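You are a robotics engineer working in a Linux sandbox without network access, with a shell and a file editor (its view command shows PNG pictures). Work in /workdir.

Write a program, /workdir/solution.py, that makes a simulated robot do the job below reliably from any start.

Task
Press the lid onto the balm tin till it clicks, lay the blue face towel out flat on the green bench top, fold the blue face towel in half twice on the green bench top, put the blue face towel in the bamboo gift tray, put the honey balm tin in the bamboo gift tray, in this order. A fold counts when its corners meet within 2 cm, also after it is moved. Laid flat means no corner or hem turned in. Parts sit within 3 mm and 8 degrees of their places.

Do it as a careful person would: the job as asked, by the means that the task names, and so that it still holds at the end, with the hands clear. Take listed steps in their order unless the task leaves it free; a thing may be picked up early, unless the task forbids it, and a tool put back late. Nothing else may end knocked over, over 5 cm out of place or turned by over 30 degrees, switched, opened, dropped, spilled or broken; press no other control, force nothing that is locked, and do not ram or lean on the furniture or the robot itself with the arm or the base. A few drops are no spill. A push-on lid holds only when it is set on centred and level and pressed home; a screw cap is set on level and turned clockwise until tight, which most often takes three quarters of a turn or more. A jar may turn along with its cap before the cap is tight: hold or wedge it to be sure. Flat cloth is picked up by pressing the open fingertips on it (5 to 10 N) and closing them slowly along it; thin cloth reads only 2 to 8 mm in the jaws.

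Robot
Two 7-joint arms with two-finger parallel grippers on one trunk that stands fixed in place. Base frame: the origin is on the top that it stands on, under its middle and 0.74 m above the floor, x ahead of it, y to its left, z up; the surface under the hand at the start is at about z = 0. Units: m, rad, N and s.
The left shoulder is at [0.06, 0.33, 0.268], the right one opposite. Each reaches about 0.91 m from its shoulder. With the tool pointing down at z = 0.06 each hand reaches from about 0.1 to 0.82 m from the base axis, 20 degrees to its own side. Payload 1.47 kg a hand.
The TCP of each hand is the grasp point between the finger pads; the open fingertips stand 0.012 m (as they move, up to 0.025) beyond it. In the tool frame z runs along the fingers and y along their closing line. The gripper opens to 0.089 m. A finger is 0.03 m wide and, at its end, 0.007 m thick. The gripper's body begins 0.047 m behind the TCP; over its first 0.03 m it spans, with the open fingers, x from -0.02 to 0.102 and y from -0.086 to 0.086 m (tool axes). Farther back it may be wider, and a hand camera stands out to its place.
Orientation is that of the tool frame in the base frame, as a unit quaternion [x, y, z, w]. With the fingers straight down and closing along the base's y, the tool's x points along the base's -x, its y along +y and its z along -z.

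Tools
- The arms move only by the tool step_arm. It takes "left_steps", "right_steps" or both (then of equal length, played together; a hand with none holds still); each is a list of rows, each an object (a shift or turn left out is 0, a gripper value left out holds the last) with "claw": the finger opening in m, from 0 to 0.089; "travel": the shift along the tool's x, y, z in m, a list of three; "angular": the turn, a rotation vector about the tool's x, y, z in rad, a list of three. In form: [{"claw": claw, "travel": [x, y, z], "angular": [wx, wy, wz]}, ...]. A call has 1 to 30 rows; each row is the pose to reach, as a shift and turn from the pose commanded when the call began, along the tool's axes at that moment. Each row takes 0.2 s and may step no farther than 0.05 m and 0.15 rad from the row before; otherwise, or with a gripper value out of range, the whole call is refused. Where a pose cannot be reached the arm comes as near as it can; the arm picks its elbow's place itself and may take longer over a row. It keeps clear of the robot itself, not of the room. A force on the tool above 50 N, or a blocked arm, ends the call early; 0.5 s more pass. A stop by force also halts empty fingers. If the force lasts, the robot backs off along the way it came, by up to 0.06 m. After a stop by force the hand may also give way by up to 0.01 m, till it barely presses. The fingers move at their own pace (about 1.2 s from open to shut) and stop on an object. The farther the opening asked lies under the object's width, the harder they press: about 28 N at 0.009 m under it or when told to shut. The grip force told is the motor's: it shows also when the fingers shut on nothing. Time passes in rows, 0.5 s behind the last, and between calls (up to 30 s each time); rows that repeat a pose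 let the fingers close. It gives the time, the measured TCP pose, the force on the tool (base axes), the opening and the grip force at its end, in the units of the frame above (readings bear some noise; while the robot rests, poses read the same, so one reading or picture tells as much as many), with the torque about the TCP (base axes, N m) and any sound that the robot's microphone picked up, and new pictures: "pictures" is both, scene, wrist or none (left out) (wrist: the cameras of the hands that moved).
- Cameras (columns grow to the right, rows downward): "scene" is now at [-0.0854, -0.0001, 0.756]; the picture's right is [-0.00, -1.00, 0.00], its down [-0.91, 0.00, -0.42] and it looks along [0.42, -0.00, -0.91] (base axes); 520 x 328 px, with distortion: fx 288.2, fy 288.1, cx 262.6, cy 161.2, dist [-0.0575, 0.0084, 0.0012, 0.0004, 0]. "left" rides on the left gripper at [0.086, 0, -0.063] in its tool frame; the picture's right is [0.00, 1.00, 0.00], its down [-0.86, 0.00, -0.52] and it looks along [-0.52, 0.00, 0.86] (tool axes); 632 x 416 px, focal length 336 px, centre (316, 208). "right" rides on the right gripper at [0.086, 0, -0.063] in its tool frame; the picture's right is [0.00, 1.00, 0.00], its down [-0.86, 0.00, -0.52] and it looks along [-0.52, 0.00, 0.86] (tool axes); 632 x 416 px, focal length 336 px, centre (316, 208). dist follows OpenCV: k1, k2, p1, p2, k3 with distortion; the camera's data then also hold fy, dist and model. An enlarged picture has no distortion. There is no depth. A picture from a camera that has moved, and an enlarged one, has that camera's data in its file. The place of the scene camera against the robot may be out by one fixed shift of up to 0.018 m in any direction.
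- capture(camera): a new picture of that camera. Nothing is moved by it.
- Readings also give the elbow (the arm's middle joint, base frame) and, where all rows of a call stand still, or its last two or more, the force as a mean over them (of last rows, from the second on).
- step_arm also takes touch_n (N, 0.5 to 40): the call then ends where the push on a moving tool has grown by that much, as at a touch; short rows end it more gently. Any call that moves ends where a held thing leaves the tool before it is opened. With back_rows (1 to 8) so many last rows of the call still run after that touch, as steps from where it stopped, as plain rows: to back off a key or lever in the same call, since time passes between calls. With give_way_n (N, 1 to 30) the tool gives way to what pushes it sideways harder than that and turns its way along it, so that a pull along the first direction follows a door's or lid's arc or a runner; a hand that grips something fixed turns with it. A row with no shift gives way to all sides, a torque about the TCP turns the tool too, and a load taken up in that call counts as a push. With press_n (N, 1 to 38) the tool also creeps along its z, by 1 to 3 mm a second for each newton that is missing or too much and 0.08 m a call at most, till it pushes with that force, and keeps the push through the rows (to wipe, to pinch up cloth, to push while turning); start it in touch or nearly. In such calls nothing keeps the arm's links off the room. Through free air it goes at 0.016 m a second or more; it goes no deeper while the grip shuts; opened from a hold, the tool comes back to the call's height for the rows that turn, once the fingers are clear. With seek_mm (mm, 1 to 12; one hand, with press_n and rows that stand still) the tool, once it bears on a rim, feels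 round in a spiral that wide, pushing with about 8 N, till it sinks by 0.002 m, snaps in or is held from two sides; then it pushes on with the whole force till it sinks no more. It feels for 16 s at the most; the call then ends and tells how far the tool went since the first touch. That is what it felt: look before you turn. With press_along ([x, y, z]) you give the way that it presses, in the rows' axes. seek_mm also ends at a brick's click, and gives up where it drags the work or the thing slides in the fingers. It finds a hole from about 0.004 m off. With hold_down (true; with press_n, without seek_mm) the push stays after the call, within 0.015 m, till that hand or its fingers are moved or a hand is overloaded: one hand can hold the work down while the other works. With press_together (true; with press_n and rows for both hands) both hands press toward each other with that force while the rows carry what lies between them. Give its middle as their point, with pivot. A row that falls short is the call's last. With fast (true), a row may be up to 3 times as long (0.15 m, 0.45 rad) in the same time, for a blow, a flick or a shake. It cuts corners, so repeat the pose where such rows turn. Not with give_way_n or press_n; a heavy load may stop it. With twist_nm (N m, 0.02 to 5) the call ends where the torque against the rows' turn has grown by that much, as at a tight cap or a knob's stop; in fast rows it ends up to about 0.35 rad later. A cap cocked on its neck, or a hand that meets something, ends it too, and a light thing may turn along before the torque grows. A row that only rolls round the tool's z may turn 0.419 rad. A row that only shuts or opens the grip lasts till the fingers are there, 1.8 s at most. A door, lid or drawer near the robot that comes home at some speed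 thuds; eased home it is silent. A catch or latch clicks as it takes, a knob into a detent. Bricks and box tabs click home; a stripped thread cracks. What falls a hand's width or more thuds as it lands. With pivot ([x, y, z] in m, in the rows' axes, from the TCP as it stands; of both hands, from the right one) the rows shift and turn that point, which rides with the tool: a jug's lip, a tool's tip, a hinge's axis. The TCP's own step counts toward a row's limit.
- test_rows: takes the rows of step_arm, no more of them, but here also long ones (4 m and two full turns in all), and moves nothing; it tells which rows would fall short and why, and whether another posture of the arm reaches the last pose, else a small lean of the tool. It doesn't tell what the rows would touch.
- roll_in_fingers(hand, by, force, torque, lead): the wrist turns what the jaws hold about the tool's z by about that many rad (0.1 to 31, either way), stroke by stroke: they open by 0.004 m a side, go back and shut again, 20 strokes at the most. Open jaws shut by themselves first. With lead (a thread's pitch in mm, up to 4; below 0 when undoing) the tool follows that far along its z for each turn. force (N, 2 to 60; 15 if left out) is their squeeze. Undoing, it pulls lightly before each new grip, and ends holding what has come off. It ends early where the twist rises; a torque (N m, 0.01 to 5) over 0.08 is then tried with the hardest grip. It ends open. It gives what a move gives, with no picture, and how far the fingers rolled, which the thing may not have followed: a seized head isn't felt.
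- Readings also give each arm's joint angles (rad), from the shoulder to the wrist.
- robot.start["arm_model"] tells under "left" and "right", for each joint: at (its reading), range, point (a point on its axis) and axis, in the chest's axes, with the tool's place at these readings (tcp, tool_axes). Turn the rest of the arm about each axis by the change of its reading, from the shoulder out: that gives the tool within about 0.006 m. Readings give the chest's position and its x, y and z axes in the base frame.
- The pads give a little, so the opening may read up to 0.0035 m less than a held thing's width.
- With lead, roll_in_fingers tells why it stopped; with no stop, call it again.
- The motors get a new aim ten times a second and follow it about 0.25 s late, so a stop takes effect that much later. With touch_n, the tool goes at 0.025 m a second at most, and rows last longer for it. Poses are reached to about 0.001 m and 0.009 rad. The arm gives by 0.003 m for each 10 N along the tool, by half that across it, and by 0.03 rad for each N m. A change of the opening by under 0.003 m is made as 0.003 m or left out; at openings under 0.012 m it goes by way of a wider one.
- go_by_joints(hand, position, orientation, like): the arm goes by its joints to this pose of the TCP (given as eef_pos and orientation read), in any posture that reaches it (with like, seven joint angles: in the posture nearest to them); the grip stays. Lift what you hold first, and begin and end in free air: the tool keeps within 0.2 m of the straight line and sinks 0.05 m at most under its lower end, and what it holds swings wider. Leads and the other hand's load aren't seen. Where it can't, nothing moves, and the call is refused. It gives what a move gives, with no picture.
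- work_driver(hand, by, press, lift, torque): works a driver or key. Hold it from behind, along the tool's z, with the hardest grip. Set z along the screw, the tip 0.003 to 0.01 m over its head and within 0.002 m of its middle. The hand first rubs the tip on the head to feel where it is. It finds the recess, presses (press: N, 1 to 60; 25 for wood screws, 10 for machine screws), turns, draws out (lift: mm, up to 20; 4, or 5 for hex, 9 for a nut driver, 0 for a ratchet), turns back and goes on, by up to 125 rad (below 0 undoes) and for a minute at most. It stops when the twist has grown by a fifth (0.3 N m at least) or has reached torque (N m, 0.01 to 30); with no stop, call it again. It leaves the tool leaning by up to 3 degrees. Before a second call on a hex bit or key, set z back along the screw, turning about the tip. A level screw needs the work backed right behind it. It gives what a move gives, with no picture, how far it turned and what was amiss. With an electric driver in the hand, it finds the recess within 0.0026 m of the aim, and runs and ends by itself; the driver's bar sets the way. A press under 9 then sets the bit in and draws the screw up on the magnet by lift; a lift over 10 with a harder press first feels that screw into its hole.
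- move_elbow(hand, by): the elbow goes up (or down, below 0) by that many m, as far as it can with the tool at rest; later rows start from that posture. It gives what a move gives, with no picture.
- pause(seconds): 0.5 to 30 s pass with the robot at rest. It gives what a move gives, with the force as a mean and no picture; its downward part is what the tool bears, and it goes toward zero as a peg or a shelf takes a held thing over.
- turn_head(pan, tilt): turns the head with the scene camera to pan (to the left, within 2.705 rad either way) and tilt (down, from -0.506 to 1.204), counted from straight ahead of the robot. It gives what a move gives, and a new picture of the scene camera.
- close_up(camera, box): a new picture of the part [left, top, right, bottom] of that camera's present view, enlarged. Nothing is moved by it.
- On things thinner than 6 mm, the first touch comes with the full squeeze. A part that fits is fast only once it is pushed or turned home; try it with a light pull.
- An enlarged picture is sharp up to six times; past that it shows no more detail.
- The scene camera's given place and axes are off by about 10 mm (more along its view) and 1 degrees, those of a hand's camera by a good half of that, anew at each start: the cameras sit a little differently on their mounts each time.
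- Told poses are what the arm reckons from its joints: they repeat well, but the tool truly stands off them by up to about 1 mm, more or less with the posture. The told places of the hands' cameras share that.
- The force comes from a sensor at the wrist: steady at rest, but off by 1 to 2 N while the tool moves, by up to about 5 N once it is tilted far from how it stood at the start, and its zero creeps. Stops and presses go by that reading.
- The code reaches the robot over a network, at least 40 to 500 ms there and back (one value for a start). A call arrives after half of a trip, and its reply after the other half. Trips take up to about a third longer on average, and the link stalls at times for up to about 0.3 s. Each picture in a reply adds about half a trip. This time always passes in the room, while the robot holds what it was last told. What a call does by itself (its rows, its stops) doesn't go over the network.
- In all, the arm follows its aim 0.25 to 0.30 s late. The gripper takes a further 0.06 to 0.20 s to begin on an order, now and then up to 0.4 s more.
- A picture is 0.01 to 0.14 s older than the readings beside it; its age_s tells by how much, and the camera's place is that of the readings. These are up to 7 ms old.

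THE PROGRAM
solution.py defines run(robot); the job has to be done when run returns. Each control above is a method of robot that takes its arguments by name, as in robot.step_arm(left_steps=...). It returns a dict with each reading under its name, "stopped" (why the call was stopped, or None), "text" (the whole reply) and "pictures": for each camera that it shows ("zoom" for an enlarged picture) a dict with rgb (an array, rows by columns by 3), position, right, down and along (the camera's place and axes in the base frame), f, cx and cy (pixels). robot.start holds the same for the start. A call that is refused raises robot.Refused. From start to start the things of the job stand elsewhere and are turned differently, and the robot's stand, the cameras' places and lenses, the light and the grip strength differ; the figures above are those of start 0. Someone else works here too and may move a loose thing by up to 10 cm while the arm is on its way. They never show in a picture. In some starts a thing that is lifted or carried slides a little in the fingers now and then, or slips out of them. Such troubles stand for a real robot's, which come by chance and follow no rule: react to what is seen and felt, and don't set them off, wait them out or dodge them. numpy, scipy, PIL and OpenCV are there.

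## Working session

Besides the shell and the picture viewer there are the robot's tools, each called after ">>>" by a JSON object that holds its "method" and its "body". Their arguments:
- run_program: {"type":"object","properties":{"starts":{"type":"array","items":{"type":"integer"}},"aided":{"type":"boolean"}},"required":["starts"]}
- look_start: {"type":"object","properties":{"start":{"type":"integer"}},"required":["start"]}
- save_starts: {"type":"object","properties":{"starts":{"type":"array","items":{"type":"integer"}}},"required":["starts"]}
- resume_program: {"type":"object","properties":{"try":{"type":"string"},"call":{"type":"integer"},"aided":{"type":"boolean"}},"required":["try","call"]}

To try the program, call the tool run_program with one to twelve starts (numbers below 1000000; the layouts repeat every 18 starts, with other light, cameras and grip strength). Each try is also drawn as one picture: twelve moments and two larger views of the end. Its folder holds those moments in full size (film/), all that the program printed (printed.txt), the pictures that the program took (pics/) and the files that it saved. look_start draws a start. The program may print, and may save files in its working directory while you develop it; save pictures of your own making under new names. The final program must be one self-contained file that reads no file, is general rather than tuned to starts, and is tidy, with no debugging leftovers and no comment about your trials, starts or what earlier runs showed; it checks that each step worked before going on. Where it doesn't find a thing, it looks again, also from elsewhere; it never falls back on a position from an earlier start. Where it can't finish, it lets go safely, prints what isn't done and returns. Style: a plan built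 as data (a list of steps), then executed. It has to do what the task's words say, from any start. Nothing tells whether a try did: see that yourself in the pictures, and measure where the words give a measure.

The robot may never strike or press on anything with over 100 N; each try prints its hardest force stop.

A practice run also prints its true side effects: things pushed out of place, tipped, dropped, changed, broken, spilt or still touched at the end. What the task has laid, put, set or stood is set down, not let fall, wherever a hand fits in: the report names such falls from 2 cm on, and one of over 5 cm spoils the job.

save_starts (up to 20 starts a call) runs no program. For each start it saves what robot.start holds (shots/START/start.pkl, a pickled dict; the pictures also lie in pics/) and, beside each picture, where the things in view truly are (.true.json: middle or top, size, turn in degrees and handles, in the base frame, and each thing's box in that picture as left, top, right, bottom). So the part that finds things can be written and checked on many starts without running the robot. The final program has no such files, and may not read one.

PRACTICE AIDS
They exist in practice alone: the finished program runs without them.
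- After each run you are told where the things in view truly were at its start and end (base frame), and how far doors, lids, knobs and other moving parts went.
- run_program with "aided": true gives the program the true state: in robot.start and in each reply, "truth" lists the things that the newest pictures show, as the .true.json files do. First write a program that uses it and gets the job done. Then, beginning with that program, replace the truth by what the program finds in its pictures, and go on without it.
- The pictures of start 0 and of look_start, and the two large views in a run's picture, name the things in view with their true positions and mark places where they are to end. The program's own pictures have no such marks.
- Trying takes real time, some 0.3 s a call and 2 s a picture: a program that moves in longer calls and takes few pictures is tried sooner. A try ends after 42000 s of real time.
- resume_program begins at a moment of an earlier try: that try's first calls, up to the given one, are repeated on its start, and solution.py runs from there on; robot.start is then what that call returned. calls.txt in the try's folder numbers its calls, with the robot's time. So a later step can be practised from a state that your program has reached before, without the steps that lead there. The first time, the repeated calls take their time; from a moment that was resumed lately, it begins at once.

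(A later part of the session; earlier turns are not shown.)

```bash
cd /workdir && cat src/b_sight.py src/c_cloth.py
```

```text
# ---------------------------------------------------------------- sight

CELL = 0.003                                # the bench is mapped in cells of this size
GRID = np.stack(np.meshgrid(np.arange(-0.12, 0.9, CELL), np.arange(-1.0, 0.85, CELL), indexing="ij"), -1)
FINGERTIPS = np.array([[-0.0492, 0.0225, 0.101], [0.0492, 0.0225, 0.101]])  # open, in a true hand camera's axes
TRAY_RIM, TRAY_FLOOR, TRAY_INSIDE = 0.028, 0.005, np.array([0.2, 0.326])
YELLOW_RADIUS = {"lid": 0.0215, "tin": 0.0235}      # of the lid's label and of the balm


def cell(xy):
    index = np.round((np.asarray(xy)[..., :2] - GRID[0, 0]) / CELL).astype(int)
    return index[..., 0].clip(0, GRID.shape[0] - 1), index[..., 1].clip(0, GRID.shape[1] - 1)


def opened(mask, size):
    return cv2.morphologyEx(mask.astype(np.uint8), cv2.MORPH_OPEN, np.ones((size, size))) > 0


def grown(mask, size):
    return cv2.dilate(mask.astype(np.uint8), np.ones((size, size))) > 0


def outlines(mask):
    """The outlines of a mask's patches, the largest first."""
    found, nesting = cv2.findContours(mask.astype(np.uint8), cv2.RETR_CCOMP, cv2.CHAIN_APPROX_NONE)
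    return sorted((c[:, 0] for i, c in enumerate(found) if nesting[0, i, 3] < 0), key=cv2.contourArea, reverse=True)


def finger_mask(rgb):
    """The black fingers, which enter a hand camera's picture from below."""
    soft = cv2.GaussianBlur(rgb.astype(np.float32), (0, 0), 0.7)
    grey = soft.mean(2)
    dark, light = np.percentile(grey[-40:], 6), np.median(grey[:len(grey) * 3 // 4])
    colour = cv2.GaussianBlur(soft - grey[..., None], (0, 0), 1.0)
    tinge = np.linalg.norm(colour - np.median(colour[-40:][grey[-40:] < dark + 8], axis=0), axis=2)
    _, labels = cv2.connectedComponents(opened(grey + tinge < dark + 0.4 * (light - dark), 5).astype(np.uint8))
    return np.isin(labels, labels[-1]) & (labels > 0)


def find_fingertips(picture):
    """Where a hand camera sees its open fingertips, from the picture's centre and over the focal length."""
    rows, columns = np.nonzero(opened(finger_mask(picture["rgb"]), 9))
    seen = []
    for half in (columns < picture["cx"], columns >= picture["cx"]):
        if half.sum() < 2000:
            return None
        end = half & (rows < rows[half].min() + 4)
        if np.ptp(columns[end]) > 36:
            return None
        seen.append([columns[end].mean() - picture["cx"], rows[end].mean() - 1.5 - picture["cy"]])
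    seen = np.array(seen) / picture["f"]
    (left, right), slant = seen[:, 0], seen[0, 1] - seen[1, 1]
    return seen if abs(slant) < 0.025 and 0.65 < right - left < 1.45 and abs(left + right) < 0.4 else None


def mount_error(fingertips):
    """The likeliest shift and turn of a hand camera on its mount."""
    def misfit(error):
        points = Rotation.from_rotvec(-error[3:]).apply(FINGERTIPS - error[:3])
        return np.r_[(points[:, :2] / points[:, 2:] - fingertips).ravel() / 0.0015,
                     error / [0.004, 0.004, 0.008, 0.006, 0.006, 0.006]]

    return least_squares(misfit, np.zeros(6)).x


def commonest(colours, guess):
    for _ in range(6):
        near = colours[np.linalg.norm(colours - guess, axis=1) < 0.07]
        guess = near.mean(0) if len(near) > 200 else guess
    return guess


class View:
    """A hand camera's picture with its corrected place, and its colours as against the bench's."""

    def __init__(self, picture, mount, tint):
        told = np.array([picture["right"], picture["down"], picture["along"]]).T
        self.place = picture["position"] + told @ mount[:3]
        self.axes = told @ Rotation.from_rotvec(mount[3:]).as_matrix()
        self.focal, self.centre = picture["f"], np.array([picture["cx"], picture["cy"]])
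        logs = np.log(cv2.GaussianBlur(picture["rgb"].astype(np.float32), (0, 0), 1.0) + 6)
        self.light, chroma = logs.mean(2), logs[..., [0, 2]] - logs[..., 1:2]
        self.known = ~grown(finger_mask(picture["rgb"]), 7)
        if tint is None:
            near = np.stack([self.from_above(chroma[..., i]) for i in (0, 1)], -1)[
                self.from_above(self.known) & (GRID[..., 0] < 0.55) & (np.abs(GRID[..., 1]) < 0.45)]
            tint = commonest(near, np.median(near, axis=0))
        self.tint = tint
        self.red, self.blue = np.moveaxis(chroma - tint, -1, 0).astype(np.float32)
        self.greenish = (np.hypot(self.red, self.blue) < 0.11) & self.known
        self.edges = np.hypot(*np.gradient(cv2.GaussianBlur(logs[..., 0], (0, 0), 1.0)))

    def bare(self):
        """The cells that show bare bench: wide stretches of its colour without an edge."""
        _, labels = cv2.connectedComponents(opened(self.greenish & (self.edges < 0.02), 3).astype(np.uint8), connectivity=4)
        labels = cv2.remap(labels.astype(np.float32), self.pixels(GRID, 0.0).clip(-9, 9999), None, cv2.INTER_NEAREST).astype(int)
        areas = np.bincount(labels.ravel()) * CELL ** 2
        return (labels > 0) & (areas[labels] > 0.017)

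    def rays(self, pixels):
        return np.c_[(np.atleast_2d(pixels) - self.centre) / self.focal, np.ones(len(np.atleast_2d(pixels)))] @ self.axes.T

    def ground(self, pixels, z):
        rays = self.rays(pixels)
        return self.place[:2] + rays[:, :2] * (z - self.place[2]) / rays[:, 2:]

    def pixels(self, xy, z):
        seen = (np.concatenate([xy, np.full(xy.shape[:-1] + (1,), z)], -1) - self.place) @ self.axes
        return (self.centre + self.focal * seen[..., :2] / np.maximum(seen[..., 2:], 1e-3)).astype(np.float32)

    def from_above(self, layer, z=0.0, points=GRID):
        """A layer of the picture sampled at an array of points on a level plane."""
        sample = cv2.remap(layer.astype(np.float32), self.pixels(points, z).clip(-9, 9999), None, cv2.INTER_LINEAR)
        return sample > 0.5 if layer.dtype == bool else sample

    def cut_off(self, outline):
        """Which points of an outline lie at the picture's border or at the fingers."""
        rim = grown(~np.pad(self.known, 1), 7)[1:-1, 1:-1]
        return rim[outline[:, 1], outline[:, 0]]


def find_walls(view):
    """Where the bench ends ahead and to the right."""
    votes = 2.0 * view.from_above(view.greenish) - view.from_above(view.known & (view.blue - view.red < 0.3))
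    votes = votes * (GRID[..., 0] > 0.1) * (GRID[..., 1] < 0.0)
    within = np.cumsum(np.cumsum(votes, 0)[:, ::-1], 1)[:, ::-1]
    corner = GRID[np.unravel_index(within.argmax(), within.shape)]
    return corner if corner[0] > 0.45 and corner[1] < -0.4 else None


class Tray:
    """The tray as one view shows it. Its own axes point away from the robot and to the left."""

    def __init__(self, view, outline):
        middle, size, turn = cv2.minAreaRect(view.ground(outline, TRAY_RIM).astype(np.float32))
        length = way(np.radians(turn) + (size[1] > size[0]) * np.pi / 2)
        self.middle, self.size, self.length = np.array(middle), np.sort(size), length * np.sign(length[1])
        self.axes = np.array([-across(self.length), self.length])
        self.whole = not view.cut_off(outline).any()
        self.right_edge = self.middle[1] - np.abs(self.axes[:, 1]) @ TRAY_INSIDE / 2

    def local(self, xy):
        return (np.asarray(xy)[..., :2] - self.middle) @ self.axes.T

    def at(self, ahead, left):
        return self.middle + np.array([ahead, left]) @ self.axes

    def holds(self, xy, margin):
        return bool((np.abs(self.local(xy)) < TRAY_INSIDE / 2 - margin).all())


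def find_tray(view):
    for outline in outlines(opened((view.red - view.blue > 0.3) & (view.blue < -0.12) & view.known, 3))[:1]:
        tray = Tray(view, outline)
        if tray.size[0] > 0.08:
            return tray
    return None


def fit_disc(view, outline, radius):
    """The middle in space of a round face of known radius, its slope and the outline's misfit."""
    rays = view.rays(outline)

    def misfit(disc):
        normal = np.r_[-disc[3:], 1]
        points = view.place + rays * ((disc[:3] - view.place) @ normal / (rays @ normal))[:, None]
        return np.r_[np.linalg.norm(points - disc[:3], axis=1) - radius, 0.008 * disc[3:]] / 0.0005

    fit = least_squares(misfit, np.r_[view.ground(outline, 0.02).mean(0), 0.02, 0, 0], loss="soft_l1")
    return fit.x[:3], fit.x[3:], 0.0005 * np.sqrt(np.mean(fit.fun ** 2))


def find_discs(view):
    """The yellow faces in view: the lid's label, which bears print, and the balm in the open tin."""
    found = {}
    for level in (-0.04, 0.0, 0.04, 0.08, 0.14, 0.22, 0.32, 0.45):
        for outline in outlines(opened((view.blue < -level) & view.known, 3)):
            extent = np.sort(cv2.minAreaRect(view.ground(outline, 0.02).astype(np.float32))[1])
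            if not 0.025 < extent[0] <= extent[1] < 0.07 or len(outline) < 50 or view.cut_off(outline).mean() > 0.1:
                continue
            hull = np.zeros(view.light.shape, np.uint8)
            cv2.fillConvexPoly(hull, cv2.convexHull(outline), 1)
            depth = cv2.distanceTransform(hull, cv2.DIST_L2, 3)
            face = depth > 0.35 * depth.max()
            strokes = cv2.morphologyEx(np.where(hull, view.light, view.light[face].min()).astype(np.float32),
                                       cv2.MORPH_BLACKHAT, np.ones((int(0.3 * depth.max()) * 2 + 1,) * 2))
            print_depth = np.percentile(strokes[face], 90)
            kind = "lid" if print_depth > 0.06 else "tin"
            rim = outlines(hull)[0]
            place, slope, error = fit_disc(view, rim, YELLOW_RADIUS[kind])
            doubt = abs(level + np.log(0.58 + 0.5 * np.exp(np.median(view.blue[face]))))   # 0: half way to the rim's colour
            if error < 0.001 and -0.005 < place[2] < 0.055 and doubt < found.get(kind, {"doubt": 1})["doubt"]:
                found[kind] = {"place": place, "slope": slope, "doubt": doubt}
    return found


# ---------------------------------------------------------------- the towel's shape

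TOWEL_LENGTH, TOWEL_WIDTH = 0.41, 0.295


def blue_mask(view):
    return opened((view.blue - view.red > 0.24) & (view.red < -0.04) & view.known, 3)


def fit_line(points):
    """A point and the direction of the line that most of the points keep to."""
    line = cv2.fitLine(np.asarray(points, np.float32), cv2.DIST_HUBER, 0.001, 1e-5, 1e-3).ravel().astype(float)
    return line[2:], line[:2]


def crossing(first, second):
    (a, u), (b, v) = first, second
    return a + u * ((b - a) @ across(v)) / (u @ across(v))


def distances(points, a, b):
    """From each point to the stretch between a and b."""
    share = np.clip((points - a) @ (b - a) / gap(a, b) ** 2, 0, 1)
    return np.linalg.norm(points - a - share[:, None] * (b - a), axis=1)


class Corner:
    """A point of the towel's outline, with the directions of the two edges that leave it."""

    def __init__(self, place, edges):
        self.place, self.edges = place, edges
        self.inward = unit(edges[0] + edges[1])
        self.opening = float(np.arccos(edges[0] @ edges[1]))


class Cloth:
    """The towel's outline on the bench as one view shows it, in points 2 mm apart."""

    def __init__(self, view, outline, z):
        self.view, self.z = view, z
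        rough = gaussian_filter1d(view.ground(outline, z), 1.0, axis=0, mode="wrap")
        run = np.r_[0, np.cumsum(np.linalg.norm(np.diff(rough, axis=0), axis=1))]
        marks = np.arange(0, run[-1], 0.002)
        self.points = np.stack([np.interp(marks, run, column) for column in rough.T], 1)
        self.seen = np.interp(marks, run, view.cut_off(outline)) == 0
        self.whole = bool(self.seen.all())
        moments = cv2.moments(self.points.astype(np.float32) * 1000)
        self.middle = np.array([moments["m10"], moments["m01"]]) / moments["m00"] / 1000
        self.spread = moments["m00"] / 1e6 / (TOWEL_LENGTH * TOWEL_WIDTH)

    def depth(self, xy):
        """How far a point lies inside the outline."""
        return cv2.pointPolygonTest(self.points.astype(np.float32) * 1000, tuple(1000.0 * xy), True) / 1000

    def corners(self, span=15):
        ahead, behind = (np.roll(self.points, shift, 0) - self.points for shift in (-span, span))
        openings = np.abs(wrap(np.arctan2(*ahead.T) - np.arctan2(*behind.T)))
        found = []
        for i in np.nonzero((openings == minimum_filter1d(openings, 2 * span + 1, mode="wrap")) & (openings < 2.3))[0]:
            sides = [(i + sign * np.arange(3, span + 8)) % len(self.points) for sign in (1, -1)]
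            sides = [side[self.seen[side]] for side in sides]
            if not self.seen[i] or min(map(len, sides)) < 8 or self.depth(self.points[i] + (ahead[i] + behind[i]) / 3) < 0:
                continue
            lines = [fit_line(self.points[side]) for side in sides]
            edges = [u * np.sign(u @ (a - self.points[i])) for a, u in lines]
            sharp = crossing(*lines) if abs(edges[0] @ edges[1]) < 0.9 else self.points[i]
            found.append(Corner(sharp if gap(sharp, self.points[i]) < 0.008 else self.points[i], edges))
        return found

    def quad(self):
        """The corners of the four-sided figure that fits best (near left, far left, far right, near right),
        and how far figure and outline stray from each other."""
        box = cv2.boxPoints(cv2.minAreaRect(self.points.astype(np.float32) * 1000)).astype(float) / 1000
        box = np.array(sorted(box, key=lambda p: -angle(p - box.mean(0))))
        owner = np.argmin([distances(self.points, a, b) for a, b in zip(box, np.roll(box, -1, 0))], axis=0)
        if np.bincount(owner, minlength=4).min() < 10:
            return box, np.inf
        lines = [fit_line(self.points[owner == side]) for side in range(4)]
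        quad = np.array([crossing(lines[side - 1], lines[side]) for side in range(4)])
        stray = np.min([distances(self.points, a, b) for a, b in zip(quad, np.roll(quad, -1, 0))], axis=0).max()
        return quad, max(stray, *(-self.depth(corner) for corner in quad))

    def smooth(self):
        """Whether no edge shows well inside the outline, as that of a turned corner would."""
        inside = cv2.fillPoly(np.zeros(GRID.shape[:2], np.uint8), [np.stack(cell(self.points)[::-1], 1).astype(np.int32)], 1)
        inner = CELL * cv2.distanceTransform(inside, cv2.DIST_L2, 5) > 0.024
        return (self.view.from_above(self.view.edges, self.z)[inner] > 0.05).sum() < 16

    def edge_along(self, a, b):
        """How plainly an edge shows along the middle of the stretch from a to b."""
        band = np.linspace(a, b, 41)[12:29, None] + np.linspace(-0.03, 0.03, 61)[:, None] * across(unit(b - a))
        return float(np.percentile(self.view.from_above(self.view.edges, 0.01, band).max(1), 25))


def cloth_patches(view, z):
    """What shows of the towel, the largest patch first."""
    return [Cloth(view, outline, z) for outline in outlines(blue_mask(view)) if cv2.contourArea(outline) > 1500]


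def find_cloth(view, z=0.005):
    return next(iter(cloth_patches(view, z)), None)
```

```bash
cd /workdir && cat src/d_work.py src/e_tin.py src/z_plan.py
```

```text
# ---------------------------------------------------------------- the work place

PARKED = {"left": pose((0.36, 0.46), 0.25, 0.4), "right": pose((0.36, -0.30), 0.30, 0.1)}


def looking_down(hand, xy, height, heading=0.0):
    """The pose that holds a hand's camera plumb over a point, with the fingers out of its way."""
    p = pose(xy, height, heading, 0.35 * way(heading))
    p[:3] -= axes(p) @ [0.086, 0, -0.063 - TIP]
    return in_reach(hand, p)


def away(xy):
    return np.linalg.norm(GRID - np.asarray(xy)[:2], axis=-1)


class Bench:
    """What the hands' cameras have shown of the work place."""

    def __init__(self, rig):
        self.rig = rig
        self.fingertips = {hand: [] for hand in SIDE}
        self.tints = dict.fromkeys(SIDE)
        self.bare = np.zeros(GRID.shape[:2], bool)
        self.discs = {}
        self.tray = None
        for hand, picture in rig.state.get("pictures", {}).items():
            self.calibrate(hand, picture)

    def calibrate(self, hand, picture):
        seen = find_fingertips(picture) if hand in SIDE and self.rig.width(hand) > OPEN - 0.001 else None
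        if seen is not None:
            self.fingertips[hand].append(seen)

    def look(self, hand):
        picture = self.rig.call("capture", camera=hand)["pictures"][hand]
        self.calibrate(hand, picture)
        if not self.fingertips[hand]:
            raise Trouble(f"the {hand} camera doesn't show its fingertips")
        view = View(picture, mount_error(np.median(self.fingertips[hand], axis=0)), self.tints[hand])
        self.tints[hand] = view.tint
        known = view.from_above(view.known)
        self.bare[known] = view.bare()[known]
        return view

    def look_from(self, hand, p):
        self.rig.travel({hand: p}, claw=OPEN, rest=1)
        return self.look(hand)

    def park(self, *hands):
        goals = {hand: PARKED[hand] for hand in hands or SIDE if gap(self.rig.pose(hand), PARKED[hand]) > 0.02}
        if goals:
            self.rig.travel(goals, claw=OPEN)

    def clear(self):
        return all(self.rig.pose(hand)[2] > 0.15 for hand in SIDE)

    def find_walls(self):
        for xy, heading in (((0.33, -0.25), 2.4), ((0.36, -0.28), 2.1), ((0.38, -0.18), 2.6)):
            walls = find_walls(self.look_from("right", pose(xy, 0.31, heading)))
            if walls is not None:
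                self.rig.walls, self.rig.walls_seen = walls, True
                return self.park("right")
        raise Trouble("the bench's edges are not in sight")

    def find_tray(self):
        """Looks down on the whole tray; gives that view."""
        x = self.rig.walls[0] - 0.24
        places = [(x, 0.3), (x, 0.1), (x, 0.5), (x - 0.1, 0.3)] if self.tray is None else [self.tray.middle, (x, 0.3)]
        for _ in range(6):
            view = self.look_from("left", looking_down("left", places.pop(0), 0.46))
            tray = find_tray(view)
            if tray and tray.whole:
                self.tray = tray
                return view
            places = ([tray.middle] if tray else []) + places + [(x, 0.2), (x, 0.4)]
        raise Trouble("the tray is not in sight")

    def survey(self):
        self.find_walls()
        self.find_tray()

    def surveyed(self):
        return self.rig.walls_seen and self.tray is not None

    def zone(self):
        """The far left corner of where the towel is spread out: beside the tray, clear of the walls,
        and so that the near right corner is not too close to the right arm's base."""
        x = min(0.58, self.rig.walls[0] - 0.10)
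        least = self.rig.walls[1] + TOWEL_LENGTH + 0.12
        options = np.linspace(max(least, self.tray.right_edge - 0.08), least, 30)
        near_right = np.c_[np.full(30, x - TOWEL_WIDTH), options - TOWEL_LENGTH + 0.02] - BASE["right"]
        return np.array([x, options[np.argmin(10 * beyond(0.22, np.linalg.norm(near_right, axis=1)) + np.abs(options - 0.1))]])

    def find_disc(self, kind):
        """Looks round the left arm's base till the lid or the tin shows; gives its rough place."""
        sweep = [(-0.1, 0.33), (-1.1, 0.27), (0.9, 0.31), (-0.7, 0.48), (0.3, 0.45), (1.8, 0.28), (-0.55, 0.25), (0.4, 0.25)]
        while kind not in self.discs and sweep:
            outward, distance = sweep.pop(0)
            xy = np.minimum(BASE["left"] + distance * way(outward), [self.rig.walls[0] - 0.14, np.inf])
            view = self.look_from("left", pose(xy, 0.2, outward))
            self.discs.update({name: disc["place"] for name, disc in find_discs(view).items()})
        if kind not in self.discs:
            raise Trouble(f"the {kind} is not in sight")
        return self.discs[kind]

    def free_spot(self, clearance, nearest, cost):
        """The bare spot in the left hand's reach where a cost, given on the grid, is least."""
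        bare = ~opened(~self.bare, 3)
        room = CELL * cv2.distanceTransform(bare.astype(np.uint8), cv2.DIST_L2, 5)
        fit = ((room > clearance) & (away(BASE["left"]) > nearest) & (away(BASE["left"]) < 0.6) & (away((0, 0)) > 0.2)
               & (GRID[..., 0] < self.rig.walls[0] - 0.17) & (GRID[..., 0] > 0.02) & (GRID[..., 1] > -0.16))
        if not fit.any():
            raise Trouble("no free spot is in sight")
        return GRID[fit][cost[fit].argmin()]


# ---------------------------------------------------------------- the tin and its lid

DISC_WIDTH = 0.054
GRIP_DEPTH = {"lid": 0.0105, "tin": 0.019}      # of the fingertips under the top
HEIGHT = {"lid": 0.012, "tin": 0.026, "shut": 0.028}
CARRY = 0.035                                   # how far a carried thing is lifted


def disc_grip(place, z, heading, lean):
    """The pose for a round thing, leaning back about the closing line, with the fingers' lowest edge at z."""
    xy = np.asarray(place)[:2] - 0.025 * lean * way(heading)
    return pose(xy, z + 0.015 * np.sin(lean) - shortening(DISC_WIDTH), heading, -lean * way(heading))


def least_lean(place, heading):
    return next((a for a in np.arange(0, 0.46, 0.025) if overreach("left", disc_grip(place, 0, heading, a)) == 0), None)


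class Tin:
    """The left hand's work on the tin. Once it is shut, it is known by its lid."""

    def __init__(self, rig, bench):
        self.rig, self.bench = rig, bench
        self.spot, self.fast = None, False

    def choose_grip(self, kind, place, slope, lean):
        """The heading and lean that keep the fingers clear of other things and across the thing's slope."""
        options = []
        for turn in np.arange(-1.5, 1.51, 0.15):
            heading = azimuth("left", place) + turn
            needed = least_lean(place, heading)
            line = across(way(heading))
            if needed is None or gap(place, BASE["left"]) - 0.086 * abs(np.sin(turn)) < 0.1:
                continue
            if any(near_post(backed(disc_grip(place, 0, heading, max(needed, lean)), by)) for by in (0, 0.1)):
                continue
            fingers = np.array([[place[:2] + side * out * line + along * way(heading)
                                 for out in (0.036, 0.041, 0.046) for along in (-0.015, 0, 0.015)] for side in (-1, 1)])
            cost = ((~self.bench.bare[cell(fingers)]).mean(1) ** 2).sum() + 6 * abs(slope @ line) + needed + 0.1 * abs(turn)
            for name, other in self.bench.discs.items():
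                cost += 200 * (name != kind) * beyond(0.036, np.linalg.norm(fingers - other[:2], axis=-1).min())
            options.append((cost, heading, max(needed, lean)))
        if not options:
            raise Trouble(f"the {kind} is out of reach")
        return min(options)[1:]

    def sight(self, kind, lean=0.0):
        """Hovers over the lid or tin, which may have been moved, till it lies right under the fingers."""
        for _ in range(5):
            place = self.bench.find_disc(kind)
            heading, slant = self.choose_grip(kind, place, np.zeros(2), lean)
            seen = find_discs(self.bench.look_from("left", backed(disc_grip(place, place[2], heading, slant), 0.09)))
            del self.bench.discs[kind]
            self.bench.discs.update({name: disc["place"] for name, disc in seen.items()})
            if kind in seen and gap(seen[kind]["place"], place) < 0.025:
                return seen[kind]
        raise Trouble(f"the {kind} is not where it showed")

    def squeeze(self):
        self.rig.set_claw(["left"], 0.03)
        self.check_hold()

    def check_hold(self):
        if not 0.046 < self.rig.width("left") < 0.06:
            raise Trouble("the left hand holds neither tin nor lid")

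    def pick(self, kind, depth, lean=0.0):
        """Takes the lid or tin; gives the lean of the grip."""
        disc = self.sight(kind, lean)
        place = disc["place"]
        heading, lean = self.choose_grip(kind, place, disc["slope"], lean)
        grip = disc_grip(place, max(0.0015, place[2] - depth), heading, lean)
        self.rig.move({"left": [backed(grip, 0.07), backed(grip, depth + 0.008)]}, claw=0.074)
        if self.rig.move({"left": grip}, step=0.004, touch_n=3):
            short = self.rig.pose("left")[2] - grip[2]
            if short > depth - 0.006:
                raise Trouble(f"a finger came down on the {kind}")
            self.rig.move({"left": raised(grip, grip[2] + short + 0.0045)})
        self.squeeze()
        return lean

    def set_down(self, drop, press=None):
        """Lowers the held thing till it bears, and lets go."""
        self.check_hold()
        here = self.rig.pose("left")
        if not self.rig.move({"left": raised(here, here[2] - drop)}, step=0.0025, touch_n=2):
            raise Trouble("nothing bore the thing that was set down")
        self.check_hold()
        if press:
            self.rig.call("step_arm", left_steps=[{}] * 4, press_n=press)
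        self.rig.set_claw(["left"], self.rig.width("left") + 0.022)

    def move_to(self, kind, depth, spot, heading):
        """Stands the lid or tin on a spot of the bench."""
        lean = self.pick(kind, depth, least_lean(spot, heading))
        z, top = self.rig.pose("left")[2], self.bench.discs.pop(kind)[2]
        self.rig.travel({"left": raised(disc_grip(spot, 0, heading, lean), z + 0.012)}, height=z + CARRY)
        self.set_down(top + 0.01)
        self.bench.discs[kind] = np.r_[spot, HEIGHT[kind]]

    def centre(self, spot, z, heading):
        """Squeezes a thing from two sides, which centres it under the hand; ends holding it."""
        for turn in (np.pi / 4, -np.pi / 4):
            self.rig.set_claw(["left"], 0.08)
            self.rig.move({"left": disc_grip(spot, z, heading + turn, 0)})
            self.squeeze()

    def work_spot(self, kind, other):
        """A free spot near the lid or tin and apart from the other one; for the tin, out of the towel's way if there is one."""
        cost = (away(self.bench.find_disc(kind)) + 20 * beyond(0.28, away(BASE["left"])) + 20 * beyond(0.115, away(other))
                + 0.5 * (kind == "tin") * (GRID[..., 1] < self.bench.zone()[1] + 0.16))
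        return self.bench.free_spot(0.06, 0.24, cost)

    def lay_lid_aside(self):
        spot = self.work_spot("lid", self.spot)
        self.move_to("lid", GRIP_DEPTH["lid"], spot, azimuth("left", self.spot))
        return spot

    def lid_lies_on(self):
        return self.spot is not None and gap(self.bench.find_disc("lid"), self.spot) < 0.045

    def stand(self):
        """Stands the open tin level on a known spot of the bench."""
        if self.lid_lies_on():
            self.lay_lid_aside()
        self.spot = None
        spot = self.work_spot("tin", self.bench.find_disc("lid"))
        heading = azimuth("left", spot)
        self.move_to("tin", GRIP_DEPTH["tin"], spot, heading)
        self.centre(spot, 0.008, heading)
        self.rig.set_claw(["left"], 0.08)
        self.spot = spot

    def stands(self):
        if self.spot is None or self.lid_lies_on():
            return False
        tin = self.sight("tin")
        return gap(tin["place"], self.spot) < 0.006 and tin["place"][2] < HEIGHT["tin"] + 0.008

    def cover(self):
        """Sets the lid on the tin, centred and level."""
        heading = azimuth("left", self.spot)
        self.centre(self.lay_lid_aside(), 0.002, heading)
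        del self.bench.discs["lid"]
        self.rig.travel({"left": disc_grip(self.spot, HEIGHT["tin"] + 0.008, heading - np.pi / 4, 0)}, height=CARRY)
        self.rig.clicked = False
        self.set_down(0.022, press=5)
        self.bench.discs["lid"] = np.r_[self.spot, HEIGHT["shut"]]

    def covered(self):
        lid = self.sight("lid")
        return (gap(lid["place"], self.spot) < 0.007 and abs(lid["place"][2] - HEIGHT["shut"] - 0.001) < 0.006
                and np.linalg.norm(lid["slope"]) < 0.1)

    def press(self):
        """Pushes on the lid's middle with the shut fingertips, harder and harder, till it clicks.
        Without a click the lid is lifted aside: the tin comes along only if it is fast."""
        over = pose(self.sight("lid")["place"], HEIGHT["shut"] + 0.012, self.rig.pose("left")[3])
        self.rig.move({"left": raised(over, 0.07)}, claw=0.0, rest=5)
        self.rig.move({"left": over})
        self.rig.move({"left": raised(over, HEIGHT["shut"] - 0.004)}, step=0.0025, touch_n=3)
        for force in (12, 22, 31, 38):
            self.rig.call("step_arm", left_steps=[{}] * 7, press_n=force)
            if self.rig.clicked:
                break
        self.rig.move({"left": raised(over, 0.07)})
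        if not self.rig.clicked:
            self.lay_lid_aside()
        lid = self.sight("lid")
        self.fast = lid["place"][2] > 0.02 and np.linalg.norm(lid["slope"]) < 0.1

    def shut(self):
        return self.fast

    def set_aside(self):
        if not self.aside():
            cost = 10 * beyond(0.22, away(BASE["left"])) + 50 * beyond(self.bench.zone()[1] + 0.17, GRID[..., 1]) + away(self.spot)
            spot = self.bench.free_spot(0.045, 0.14, cost)
            self.move_to("lid", GRIP_DEPTH["tin"], spot, azimuth("left", spot))
            self.sight("lid")

    def aside(self):
        return self.bench.find_disc("lid")[1] > self.bench.zone()[1] + 0.13

    def place_in_tray(self):
        """The middle of the widest stretch of the tray's floor that the towel leaves free."""
        cloth = find_cloth(self.bench.find_tray(), 0.02)
        if cloth is None:
            raise Trouble("the towel is not in sight in the tray")
        tray, half = self.bench.tray, TRAY_INSIDE[1] / 2
        covered = tray.local(cloth.points)[:, 1]
        free, end = max((half - covered.max(), 1), (half + covered.min(), -1))
        return end * (half - np.clip(free / 2, DISC_WIDTH / 2 + 0.005, 0.05))

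    def pack(self):
        """Carries the shut tin low along the tray's near side, lifts it over the rim and stands it beside the towel."""
        left = self.place_in_tray()
        tray = self.bench.tray
        spot, front = tray.at(0, left), tray.at(-TRAY_INSIDE[0] / 2 - 0.055, left)
        heading = nearest_heading("left", spot, angle(tray.length))
        lean = self.pick("lid", GRIP_DEPTH["tin"], least_lean(spot, heading))
        z, top = self.rig.pose("left")[2], self.bench.discs.pop("lid")[2]
        bottom = z - top + HEIGHT["shut"]
        over = raised(disc_grip(spot, 0, heading, lean), bottom + TRAY_RIM + 0.012)
        self.rig.travel({"left": in_reach("left", pose(front, over[2], heading))}, height=over[2])
        self.rig.move({"left": [over, raised(over, bottom + TRAY_FLOOR + 0.014)]}, step=0.025)
        self.set_down(0.03)
        self.bench.discs["lid"] = np.r_[spot, HEIGHT["shut"] + TRAY_FLOOR]

    def packed(self):
        lid = self.sight("lid")
        return (self.bench.tray.holds(lid["place"], DISC_WIDTH / 2 - 0.005) and np.linalg.norm(lid["slope"]) < 0.14
                and abs(lid["place"][2] - HEIGHT["shut"] - TRAY_FLOOR) < 0.009)


# ---------------------------------------------------------------- the plan

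Step = namedtuple("Step", "name do check tries rescue", defaults=[None])


def make_plan(rig):
    bench = Bench(rig)
    tin, towel = Tin(rig, bench), Towel(rig, bench)
    return [
        Step("find the bench's edges and the tray", bench.survey, bench.surveyed, 2),
        Step("stand the tin on the bench", tin.stand, tin.stands, 6),
        Step("set the lid on the tin", tin.cover, tin.covered, 6),
        Step("press the lid till it clicks", tin.press, tin.shut, 4),
        Step("set the tin out of the towel's way", tin.set_aside, tin.aside, 4),
        Step("lay the towel out flat", towel.spread, towel.flat, 24, towel.let_go),
        Step("fold the towel in half", towel.fold_once, towel.folded_once, 7, towel.let_go),
        Step("fold the towel in half again", towel.fold_twice, towel.folded_twice, 6, towel.let_go),
        Step("put the towel in the tray", towel.pack, towel.packed, 4, towel.let_go),
        Step("put the tin in the tray", tin.pack, tin.packed, 4),
        Step("take the hands clear", bench.park, bench.clear, 2),
    ]


def attempt(action):
    """Carries an action out; gives its result, or the trouble that ended it."""
    try:
        return action()
    except Trouble as trouble:
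        print(f"  trouble: {trouble}")
        return trouble


def holds(step):
    result = attempt(step.check)
    return not isinstance(result, Trouble) and bool(result)


def execute(plan, rig):
    """Does the steps in order. After each, it falls back to the last step whose result still holds.
    Gives the steps that are not done."""
    done, tries = 0, Counter()
    while done < len(plan) and tries[done] < plan[done].tries:
        step = plan[done]
        tries[done] += 1
        print(step.name)
        if isinstance(attempt(step.do), Trouble):
            for action in filter(None, (step.rescue, rig.set_free)):
                attempt(action)
        done += 1
        while done and not holds(plan[done - 1]):
            done -= 1
    return plan[done:]


def run(robot):
    rig = Rig(robot)
    plan = make_plan(rig)
    undone = execute(plan, rig)
    if undone:
        attempt(rig.set_free)
        attempt(plan[-1].do)
        print("Not done: " + "; ".join(step.name for step in undone))
    else:
        print("The job is done.")
```

```bash
cd /workdir; ls dev; cat dev/build.sh dev/towel_run.py dev/full_run.py; cat dev/queue.txt; ls runs | tail -30
```

```text
at.py
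bite.py
brief.sh
build.sh
corners.py
data.py
ed.py
exp_head.py
fold2.py
folds.py
full_run.py
hooks.py
kin.py
lib0.py
lib1.py
log.py
mock.py
mock_trace.py
queue.txt
steps.sh
t1.py
t_arm.py
t_colour.py
t_dev.py
t_dog.py
t_fing.py
t_foldsight.py
t_fore.py
t_mask.py
t_null.py
t_post.py
t_q4.py
t_sight.py
t_tips.py
tile.py
towel_run.py
#!/bin/bash
# usage: dev/build.sh <<EOF def run... ; builds an experiment
cat /workdir/src/[a-z]_*.py /workdir/dev/log.py /workdir/dev/hooks.py - > /workdir/solution.py
python3 -m py_compile /workdir/solution.py
def run(robot):
    r, plan, b, t, w = wire(robot)
    for k, v in next_job().items():
        globals()[k].update(v)
    plan = [s._replace(tries=min(s.tries, 6 if "flat" in s.name else 1)) for s in plan if "towel" in s.name and "tin" not in s.name or "edges" in s.name]
    finish(execute(plan, r))
def run(robot):
    r, plan, b, t, w = wire(robot)
    for k, v in next_job().items():
        globals()[k].update(v)
    plan = [s._replace(tries=min(s.tries, 9 if "flat" in s.name else 3 if "tin" in s.name else 2)) for s in plan]
    finish(execute(plan, r))

039_start48
039_start49
039_start50
040_start38
041_start54
041_start55
041_start56
041_start57
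041_start58
041_start60
041_start61
041_start62
041_start63
041_start66
041_start68
041_start70
042_start72
042_start74
042_start75
042_start76
042_start77
042_start80
042_start81
042_start82
042_start84
042_start85
042_start86
042_start87
043_start24
043_start6
```

```bash
cd /workdir && cat dev/log.py dev/hooks.py dev/ed.py; cat dev/bite.py; cat dev/steps.sh; cat dev/folds.py
```

```text
# ================= development only =================
import time as _time, pickle as _pickle, json as _json
np.set_printoptions(precision=3, suppress=True, linewidth=200)
_MODEL = {'arm_model': {'left': {'at': [1.34617, -0.38781, -1.11195, 2.07921, -0.36442, 1.26065, -2.75937], 'range': [[-3.05433, 3.05433], [-2.02458, 2.05949], [-3.05433, 3.05433], [-0.05236, 3.15905], [-3.05433, 3.05433], [-1.65806, 3.10669], [-3.05433, 3.05433]], 'point': [[0.06, 0.33, 0.0], [0.06, 0.33, 0.0], [0.0353, 0.438, 0.2713], [0.086, 0.4275, 0.2801], [0.4196, 0.3236, 0.2448], [0.4196, 0.3236, 0.2448], [0.4902, 0.2954, 0.1479]], 'axis': [[0.0, 0.0, -1.0], [0.9749, 0.2228, 0.0], [0.0842, -0.3686, -0.9258], [0.2469, 0.9078, -0.339], [-0.8843, 0.3542, 0.3043], [0.372, 0.9282, 0.0006], [-0.0012, -0.0002, 1.0]], 'slides': [False, False, False, False, False, False, False], 'tcp': [0.4904, 0.2954, -0.0019], 'tool_axes': [[-1.0, -0.001, -0.0012], [-0.001, 1.0, 0.0002], [0.0012, 0.0002, -1.0]]}, 'right': {'at': [0.90809, -0.39985, -0.27943, 2.18306, -0.1103, 1.34495, -2.46702], 'range': [[-3.05433, 3.05433], [-2.02458, 2.05949], [-3.05433, 3.05433], [-0.05236, 3.15905], [-3.05433, 3.05433], [-1.65806, 3.10669], [-3.05433, 3.05433]], 'point': [[0.06, -0.33, 0.0], [0.06, -0.33, 0.0], [-0.0102, -0.4199, 0.2699], [0.0298, -0.3922, 0.2896], [0.3094, -0.1797, 0.2882], [0.3094, -0.1797, 0.2882], [0.3688, -0.1321, 0.1913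]], 'axis': [[0.0, 0.0, 1.0], [-0.7884, 0.6152, 0.0], [-0.2395, -0.3069, 0.9211], [-0.6014, 0.7917, 0.1074], [0.7614, 0.6087, -0.2231], [-0.6244, 0.7811, 0.0002], [0.0005, 0.0006, -1.0]], 'slides': [False, False, False, False, False, False, False], 'tcp': [0.3689, -0.1321, 0.0415], 'tool_axes': [[-1.0, 0.0002, -0.0005], [0.0002, 1.0, 0.0006], [0.0005, 0.0006, -1.0]]}}, 'chest position': [-0.0001, -0.0, 0.2678]}
import builtins as _b
def print(*a, **k):
    with open("log.txt", "a") as g: _b.print(*a, file=g, **k)
class Logged:
    def __init__(self, robot):
        self._r, self.Refused, self.n, self.t0, self.quiet = robot, robot.Refused, 0, _time.time(), False
        self.start = dict(robot.start)
        if "arm_model" not in self.start: self.start["arm_model"] = _MODEL["arm_model"]
        self.truths, self.alarms = {}, []
        self._note(self.start)
        self.last = self.start
        self._keep("start", {}, self.start)
    def _note(self, out):
        for t in out.get("truth", []): self.truths[t["name"]] = t
    def _keep(self, name, kw, out):
        with open("state.jsonl", "a") as g: g.write(_json.dumps({"n": self.n, "name": name, "opts": {k: v for k, v in kw.items() if not k.endswith("_steps")}, "rows": max([len(v) for k, v in kw.items() if k.endswith("_steps")] + [0]), "stopped": out.get("stopped"), "state": {k: v for k, v in out.items() if k.startswith(("left_", "right_", "clock"))}}) + "\n")
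    def __getattr__(self, name):
        def f(**kw):
            out = getattr(self._r, name)(**kw)
            self.n += 1; self._note(out)
            if "left_eef_pos" in out: self.last = out; self._keep(name, kw, out)
            notes = [l[:200] for l in out["text"].split("\n") if not l.startswith(("left_","right_","chest","head","clock","stopped in","picture","hardest press","stops so far")) and "joints allow" not in l and "times; it has" not in l and l != "taken"]
            st = out.get("stopped") or ""
            if notes or (st and "as much as was asked" not in st) or name == "go_by_joints": print(f"   [{self.n}] {name}", st[:130], notes)
            if (st and "as much as was asked" not in st) or any("leant" in n for n in notes): self.alarms.append((self.n, st[:90], notes[:1]))
            if out.get("pictures") and out.get("truth"):
                with open("truth.jsonl", "a") as g: g.write(_json.dumps({"n": self.n, "cams": {k: np.asarray(p["position"]).tolist() for k, p in out["pictures"].items()}, "state": {k: v for k, v in self.last.items() if k.startswith(("left_","right_","clock"))}, "truth": out["truth"]}) + "\n")
            return out
        return f
    def show(self, tag, rig, *hands, things=()):
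        o = self.last
        s = f"[{self.n}] t={o['clock']} real={_time.time()-self.t0:.0f} {tag}"
        for h in hands: s += f" | {h[0]} {np.round(rig.pose(h),4)} F{o[h+'_wrist_force']} w={o[h+'_width']} g={o[h+'_gripper_force']}"
        for n in things:
            t = self.truths.get(n)
            if t and n == "blue face towel": s += f"\n      own {t['own_corners']} open {t['lies_open']} top {t['top_z']}"
            elif t: s += f"\n      {n} {t['centre']} tilt {t.get('tilt')}"
        print(s)


# ================= development hooks =================
TIN, LID, TW = "honey balm tin", "balm tin lid", "blue face towel"
L = None
def next_job():
    import fcntl
    with open("/workdir/dev/queue.txt", "r+") as f:
        lines = f.read().strip().split("\n"); f.seek(0); f.truncate(); f.write("\n".join(lines[1:]) + "\n")
    print("JOB", lines[0]); return eval(lines[0] or "{}")
def offsets(tag=""):
    if TW not in L.truths: return
    t = L.truths[TW]; o = np.array(t["own_corners"]); d = o[:, None] - o[None]
    print("   OWN", tag, t["own_corners"], "open", t["lies_open"], "top", t["top_z"], "max h %.0f 3d %.0f" % (1000 * np.linalg.norm(d[..., :2], axis=-1).max(), 1000 * np.linalg.norm(d, axis=-1).max()))
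def hook(cls, name, before=None, after=None):
    old = getattr(cls, name)
    def new(self, *a, **k):
        if before: before(self, *a, **k)
        out = old(self, *a, **k)
        if after: after(self, out, *a, **k)
        return out
    setattr(cls, name, new)
def snap(tag, w, hands):
    L.capture(camera="scene"); L.show(tag, w.rig, *hands); offsets(tag)
def _sides(w):
    q, m = w.cloth.quad(); return f"quad {q.ravel()} sides {np.linalg.norm(np.roll(q, -1, 0) - q, axis=1)} stray {m:.4f} spread {w.cloth.spread:.3f}"
hook(Towel, "pinch", before=lambda w, g, *a: print("   grips", {h: (np.round(v[0], 3).tolist(), v[1]) for h, v in g.items()}), after=lambda w, o, g, *a: snap("pinched", w, g))
hook(Towel, "release", before=lambda w, *h, **k: snap("releasing", w, h))
hook(Towel, "sight", after=lambda w, o, h, c, *a: (print("   sight", h, c.place, "->", o.place, np.round(np.degrees([angle(e) for e in o.edges]))), L.show("", w.rig, h), offsets("sight")))
hook(Towel, "lies_in", after=lambda w, o, n, *a: (L.show(f"lies_in {n} {o} " + _sides(w), w.rig), offsets(f"lies{n}")))
hook(Towel, "packed", after=lambda w, o: (L.show(f"packed {o}", w.rig), offsets("packed")))
hook(Cloth, "edge_along", after=lambda c, o, a, b: print("   hem", a, b, "%.3f edge %.3f" % (gap(a, b), o)))
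hook(Tin, "sight", after=lambda t, o, k, *a: L.show(f"sight {k} {o['place']} {o['slope']}", t.rig, things=[LID if k == "lid" else TIN]) if L.truths else print("   sight", k, o["place"], o["slope"]))
hook(Bench, "survey", after=lambda b, o: print("   walls", b.rig.walls, "tray", b.tray.middle, b.tray.size, np.degrees(angle(b.tray.length)) - 90, "zone", b.zone()))
def wire(robot):
    global L
    L = Logged(robot); rig = Rig(L); plan = make_plan(rig)
    return rig, plan, plan[0].do.__self__, plan[1].do.__self__, plan[5].do.__self__
def finish(undone):
    L.capture(camera="scene"); offsets("end"); print("UNDONE", [s.name for s in undone], "real %.0f" % (_time.time() - L.t0))
    o = np.array(L.truths[TW]["own_corners"]) if TW in L.truths else np.zeros((4, 3)); d = o[:, None] - o[None]
    _b.print("undone", len(undone), "spread %.0f/%.0f" % (1000 * np.linalg.norm(d[..., :2], axis=-1).max(), 1000 * np.linalg.norm(d, axis=-1).max()), "alarms", L.alarms[:3], "real %.0f" % (_time.time() - L.t0))
def _rows_before(rig, rows, *a, **k): rig._q0 = {h: rig.joints(h).tolist() for h in rows}
def _log_rows(old):
    def new(rig, rows, *a, **k):
        _rows_before(rig, rows)
        try: return old(rig, rows, *a, **k)
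        finally:
            with open("rows.jsonl", "a") as g: g.write(_json.dumps({"n": L.n, "touch": "touch_n" in k, "q0": rig._q0, "q1": {h: rig.joints(h).tolist() for h in rows}, "rows": {h: np.round(v, 4).tolist() for h, v in rows.items()}}) + "\n")
    return new
Rig.step = _log_rows(Rig.step)
def sub(f,a,b):
    s=open(f).read(); assert s.count(a)==1,(f,a,s.count(a)); open(f,'w').write(s.replace(a,b))
def between(f,a,b,new):
    s=open(f).read(); i=s.index(a); j=s.index(b,i) if b else len(s); open(f,'w').write(s[:i]+new+s[j:])
A,B,C,D,T,F,Z=['/workdir/src/'+n+'.py' for n in 'a_core b_sight c_cloth d_work e_tin f_towel z_plan'.split()]
import sys,re,os,numpy as np
rows=[]
for run in sys.argv[1:]:
    f=run+'/log.txt' if os.path.exists(run+'/log.txt') else run+'/printed.txt'
    order=None; stage=''; out=''
    for l in open(f):
        if not l.startswith((' ','[')): stage=l.strip()
        m=re.search(r'\| r \[(.*?)\].*w=([\d.]+) g=([\d.]+)',l)
        if m: P=np.array([float(x) for x in m[1].split()])*1000; w=float(m[2])*1000; g=float(m[3])
        if 'lies_in' in l: verdict='True' in l
        m=re.match(r'\s+OWN (\w+) (\[\[.*\]\])',l)
        if not m: continue
        tag,o=m[1],np.array(eval(m[2]))*1000
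        if tag=='lies1' and verdict:
            c=o.mean(0); order=np.argsort([-(np.arctan2(p[1]-c[1],p[0]-c[0])) for p in o])
        if order is None: continue
        A,B,C,D=o[order]
        if tag=='lies2' and stage=='fold the towel in half': O0=o[order]; out=''
        if stage.endswith('again'):
            if tag=='pinched':
                u=(O0[1]-O0[2])[:2]; u/=np.linalg.norm(u); s=lambda v:v[:2]@u
                dA,dB=s(O0[0]-A),s(O0[1]-B); bC,bD=s(P[:3]-O0[2])+dB,s(P[:3]-O0[3])+dA; O1=o[order]
                out='%s w %4.1f g %2.0f z %2.0f in %2.0f dragB %2.0f A %2.0f biteC %2.0f D %2.0f'%(run[5:],w,g,P[2],s(P[:3]-O0[2]),dB,dA,bC,bD)
            if tag=='releasing': R=P; out+=' | w %4.1f g %2.0f moved B %2.0f'%(w,g,s(O1[1]-B))
            if tag=='lies4' and '|' in out: print(out,'| land C %3.0f D %3.0f | minus bite C %3.0f D %3.0f'%(s(C-R[:3]),s(D-R[:3]),s(C-R[:3])-bC,s(D-R[:3])-bD))
#!/bin/bash
# steps.sh runs... : one line of steps and troubles per run
for r in "$@"; do echo "== $r $(grep -h ^JOB $r/log.txt)"; grep -h "^[a-z]\|trouble\|lies_in\|\] step_arm\|go_by\|move_elbow" $r/log.txt | sed -E 's/.*lies_in ([0-9]) (True|False).*spread (.*)/[\1\2 \3]/; s/lay the towel out flat/L/; s/fold the towel in half again/F2/; s/fold the towel in half/F1/; s/put the towel in the tray/P/; s/find the bench.*//; s/.*go_by_joints.*/gbj/; s/  trouble: /!/; s/stand the tin on the bench/stand/; s/set the lid on the tin/cover/; s/press the lid till it clicks/press/; s/set the tin out.*/aside/; s/put the tin in the tray/PT/; s/take the hands clear/clear/' | cut -c1-150 | tr '\n' ' '; echo; done
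import sys,re,os,numpy as np
np.set_printoptions(precision=0,suppress=True,linewidth=220)
# A = near left, B = far left, C = far right, D = near right, as the towel last lay flat
for run in sys.argv[1:]:
    f=run+'/log.txt' if os.path.exists(run+'/log.txt') else run+'/printed.txt'
    order=None; stage=''; print('==',run)
    fmt=lambda v:'(%3.0f %3.0f z%2.0f)'%tuple(v)
    for l in open(f):
        if not l.startswith((' ','[')): stage=l.strip()
        m=re.match(r'\s+OWN (\w+) (\[\[.*\]\])',l)
        if 'pinched' in l and '|' in l: ws=re.findall(r'w=([\d.]+) g=([\d.]+)',l)
        if 'lies_in' in l or 'packed' in l and l.startswith('['): verdict='True' in l; sides=re.findall(r'sides \[(.*?)\] stray ([\d.]+)',l)
        if not m: continue
        tag,o=m[1],np.array(eval(m[2]))*1000
        if tag=='lies1' and verdict:
            c=o.mean(0); order=np.argsort([-(np.arctan2(p[1]-c[1],p[0]-c[0])) for p in o])
        if order is None: continue
        A,B,C,D=o[order]; rel=lambda p,q:np.r_[(p-q)[:2],p[2]]
        if tag=='lies2' and stage=='fold the towel in half': print('  fold1',verdict,ws,'A-B',fmt(rel(A,B)),'D-C',fmt(rel(D,C)),'B',B[:2],'C',C[:2],sides)
        if tag=='lies4' and stage.endswith('again') or tag in('packed','end') and stage.startswith(('put','take')):
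            d=o[:,None,:2]-o[None,:,:2]
            print('  %-6s'%tag,verdict,ws,'A',fmt(rel(A,B)),'D',fmt(rel(D,B)),'C',fmt(rel(C,B)),'Bz %.0f'%B[2],'max %.0f'%np.linalg.norm(d,axis=-1).max(),sides if tag=='lies4' else '')
```

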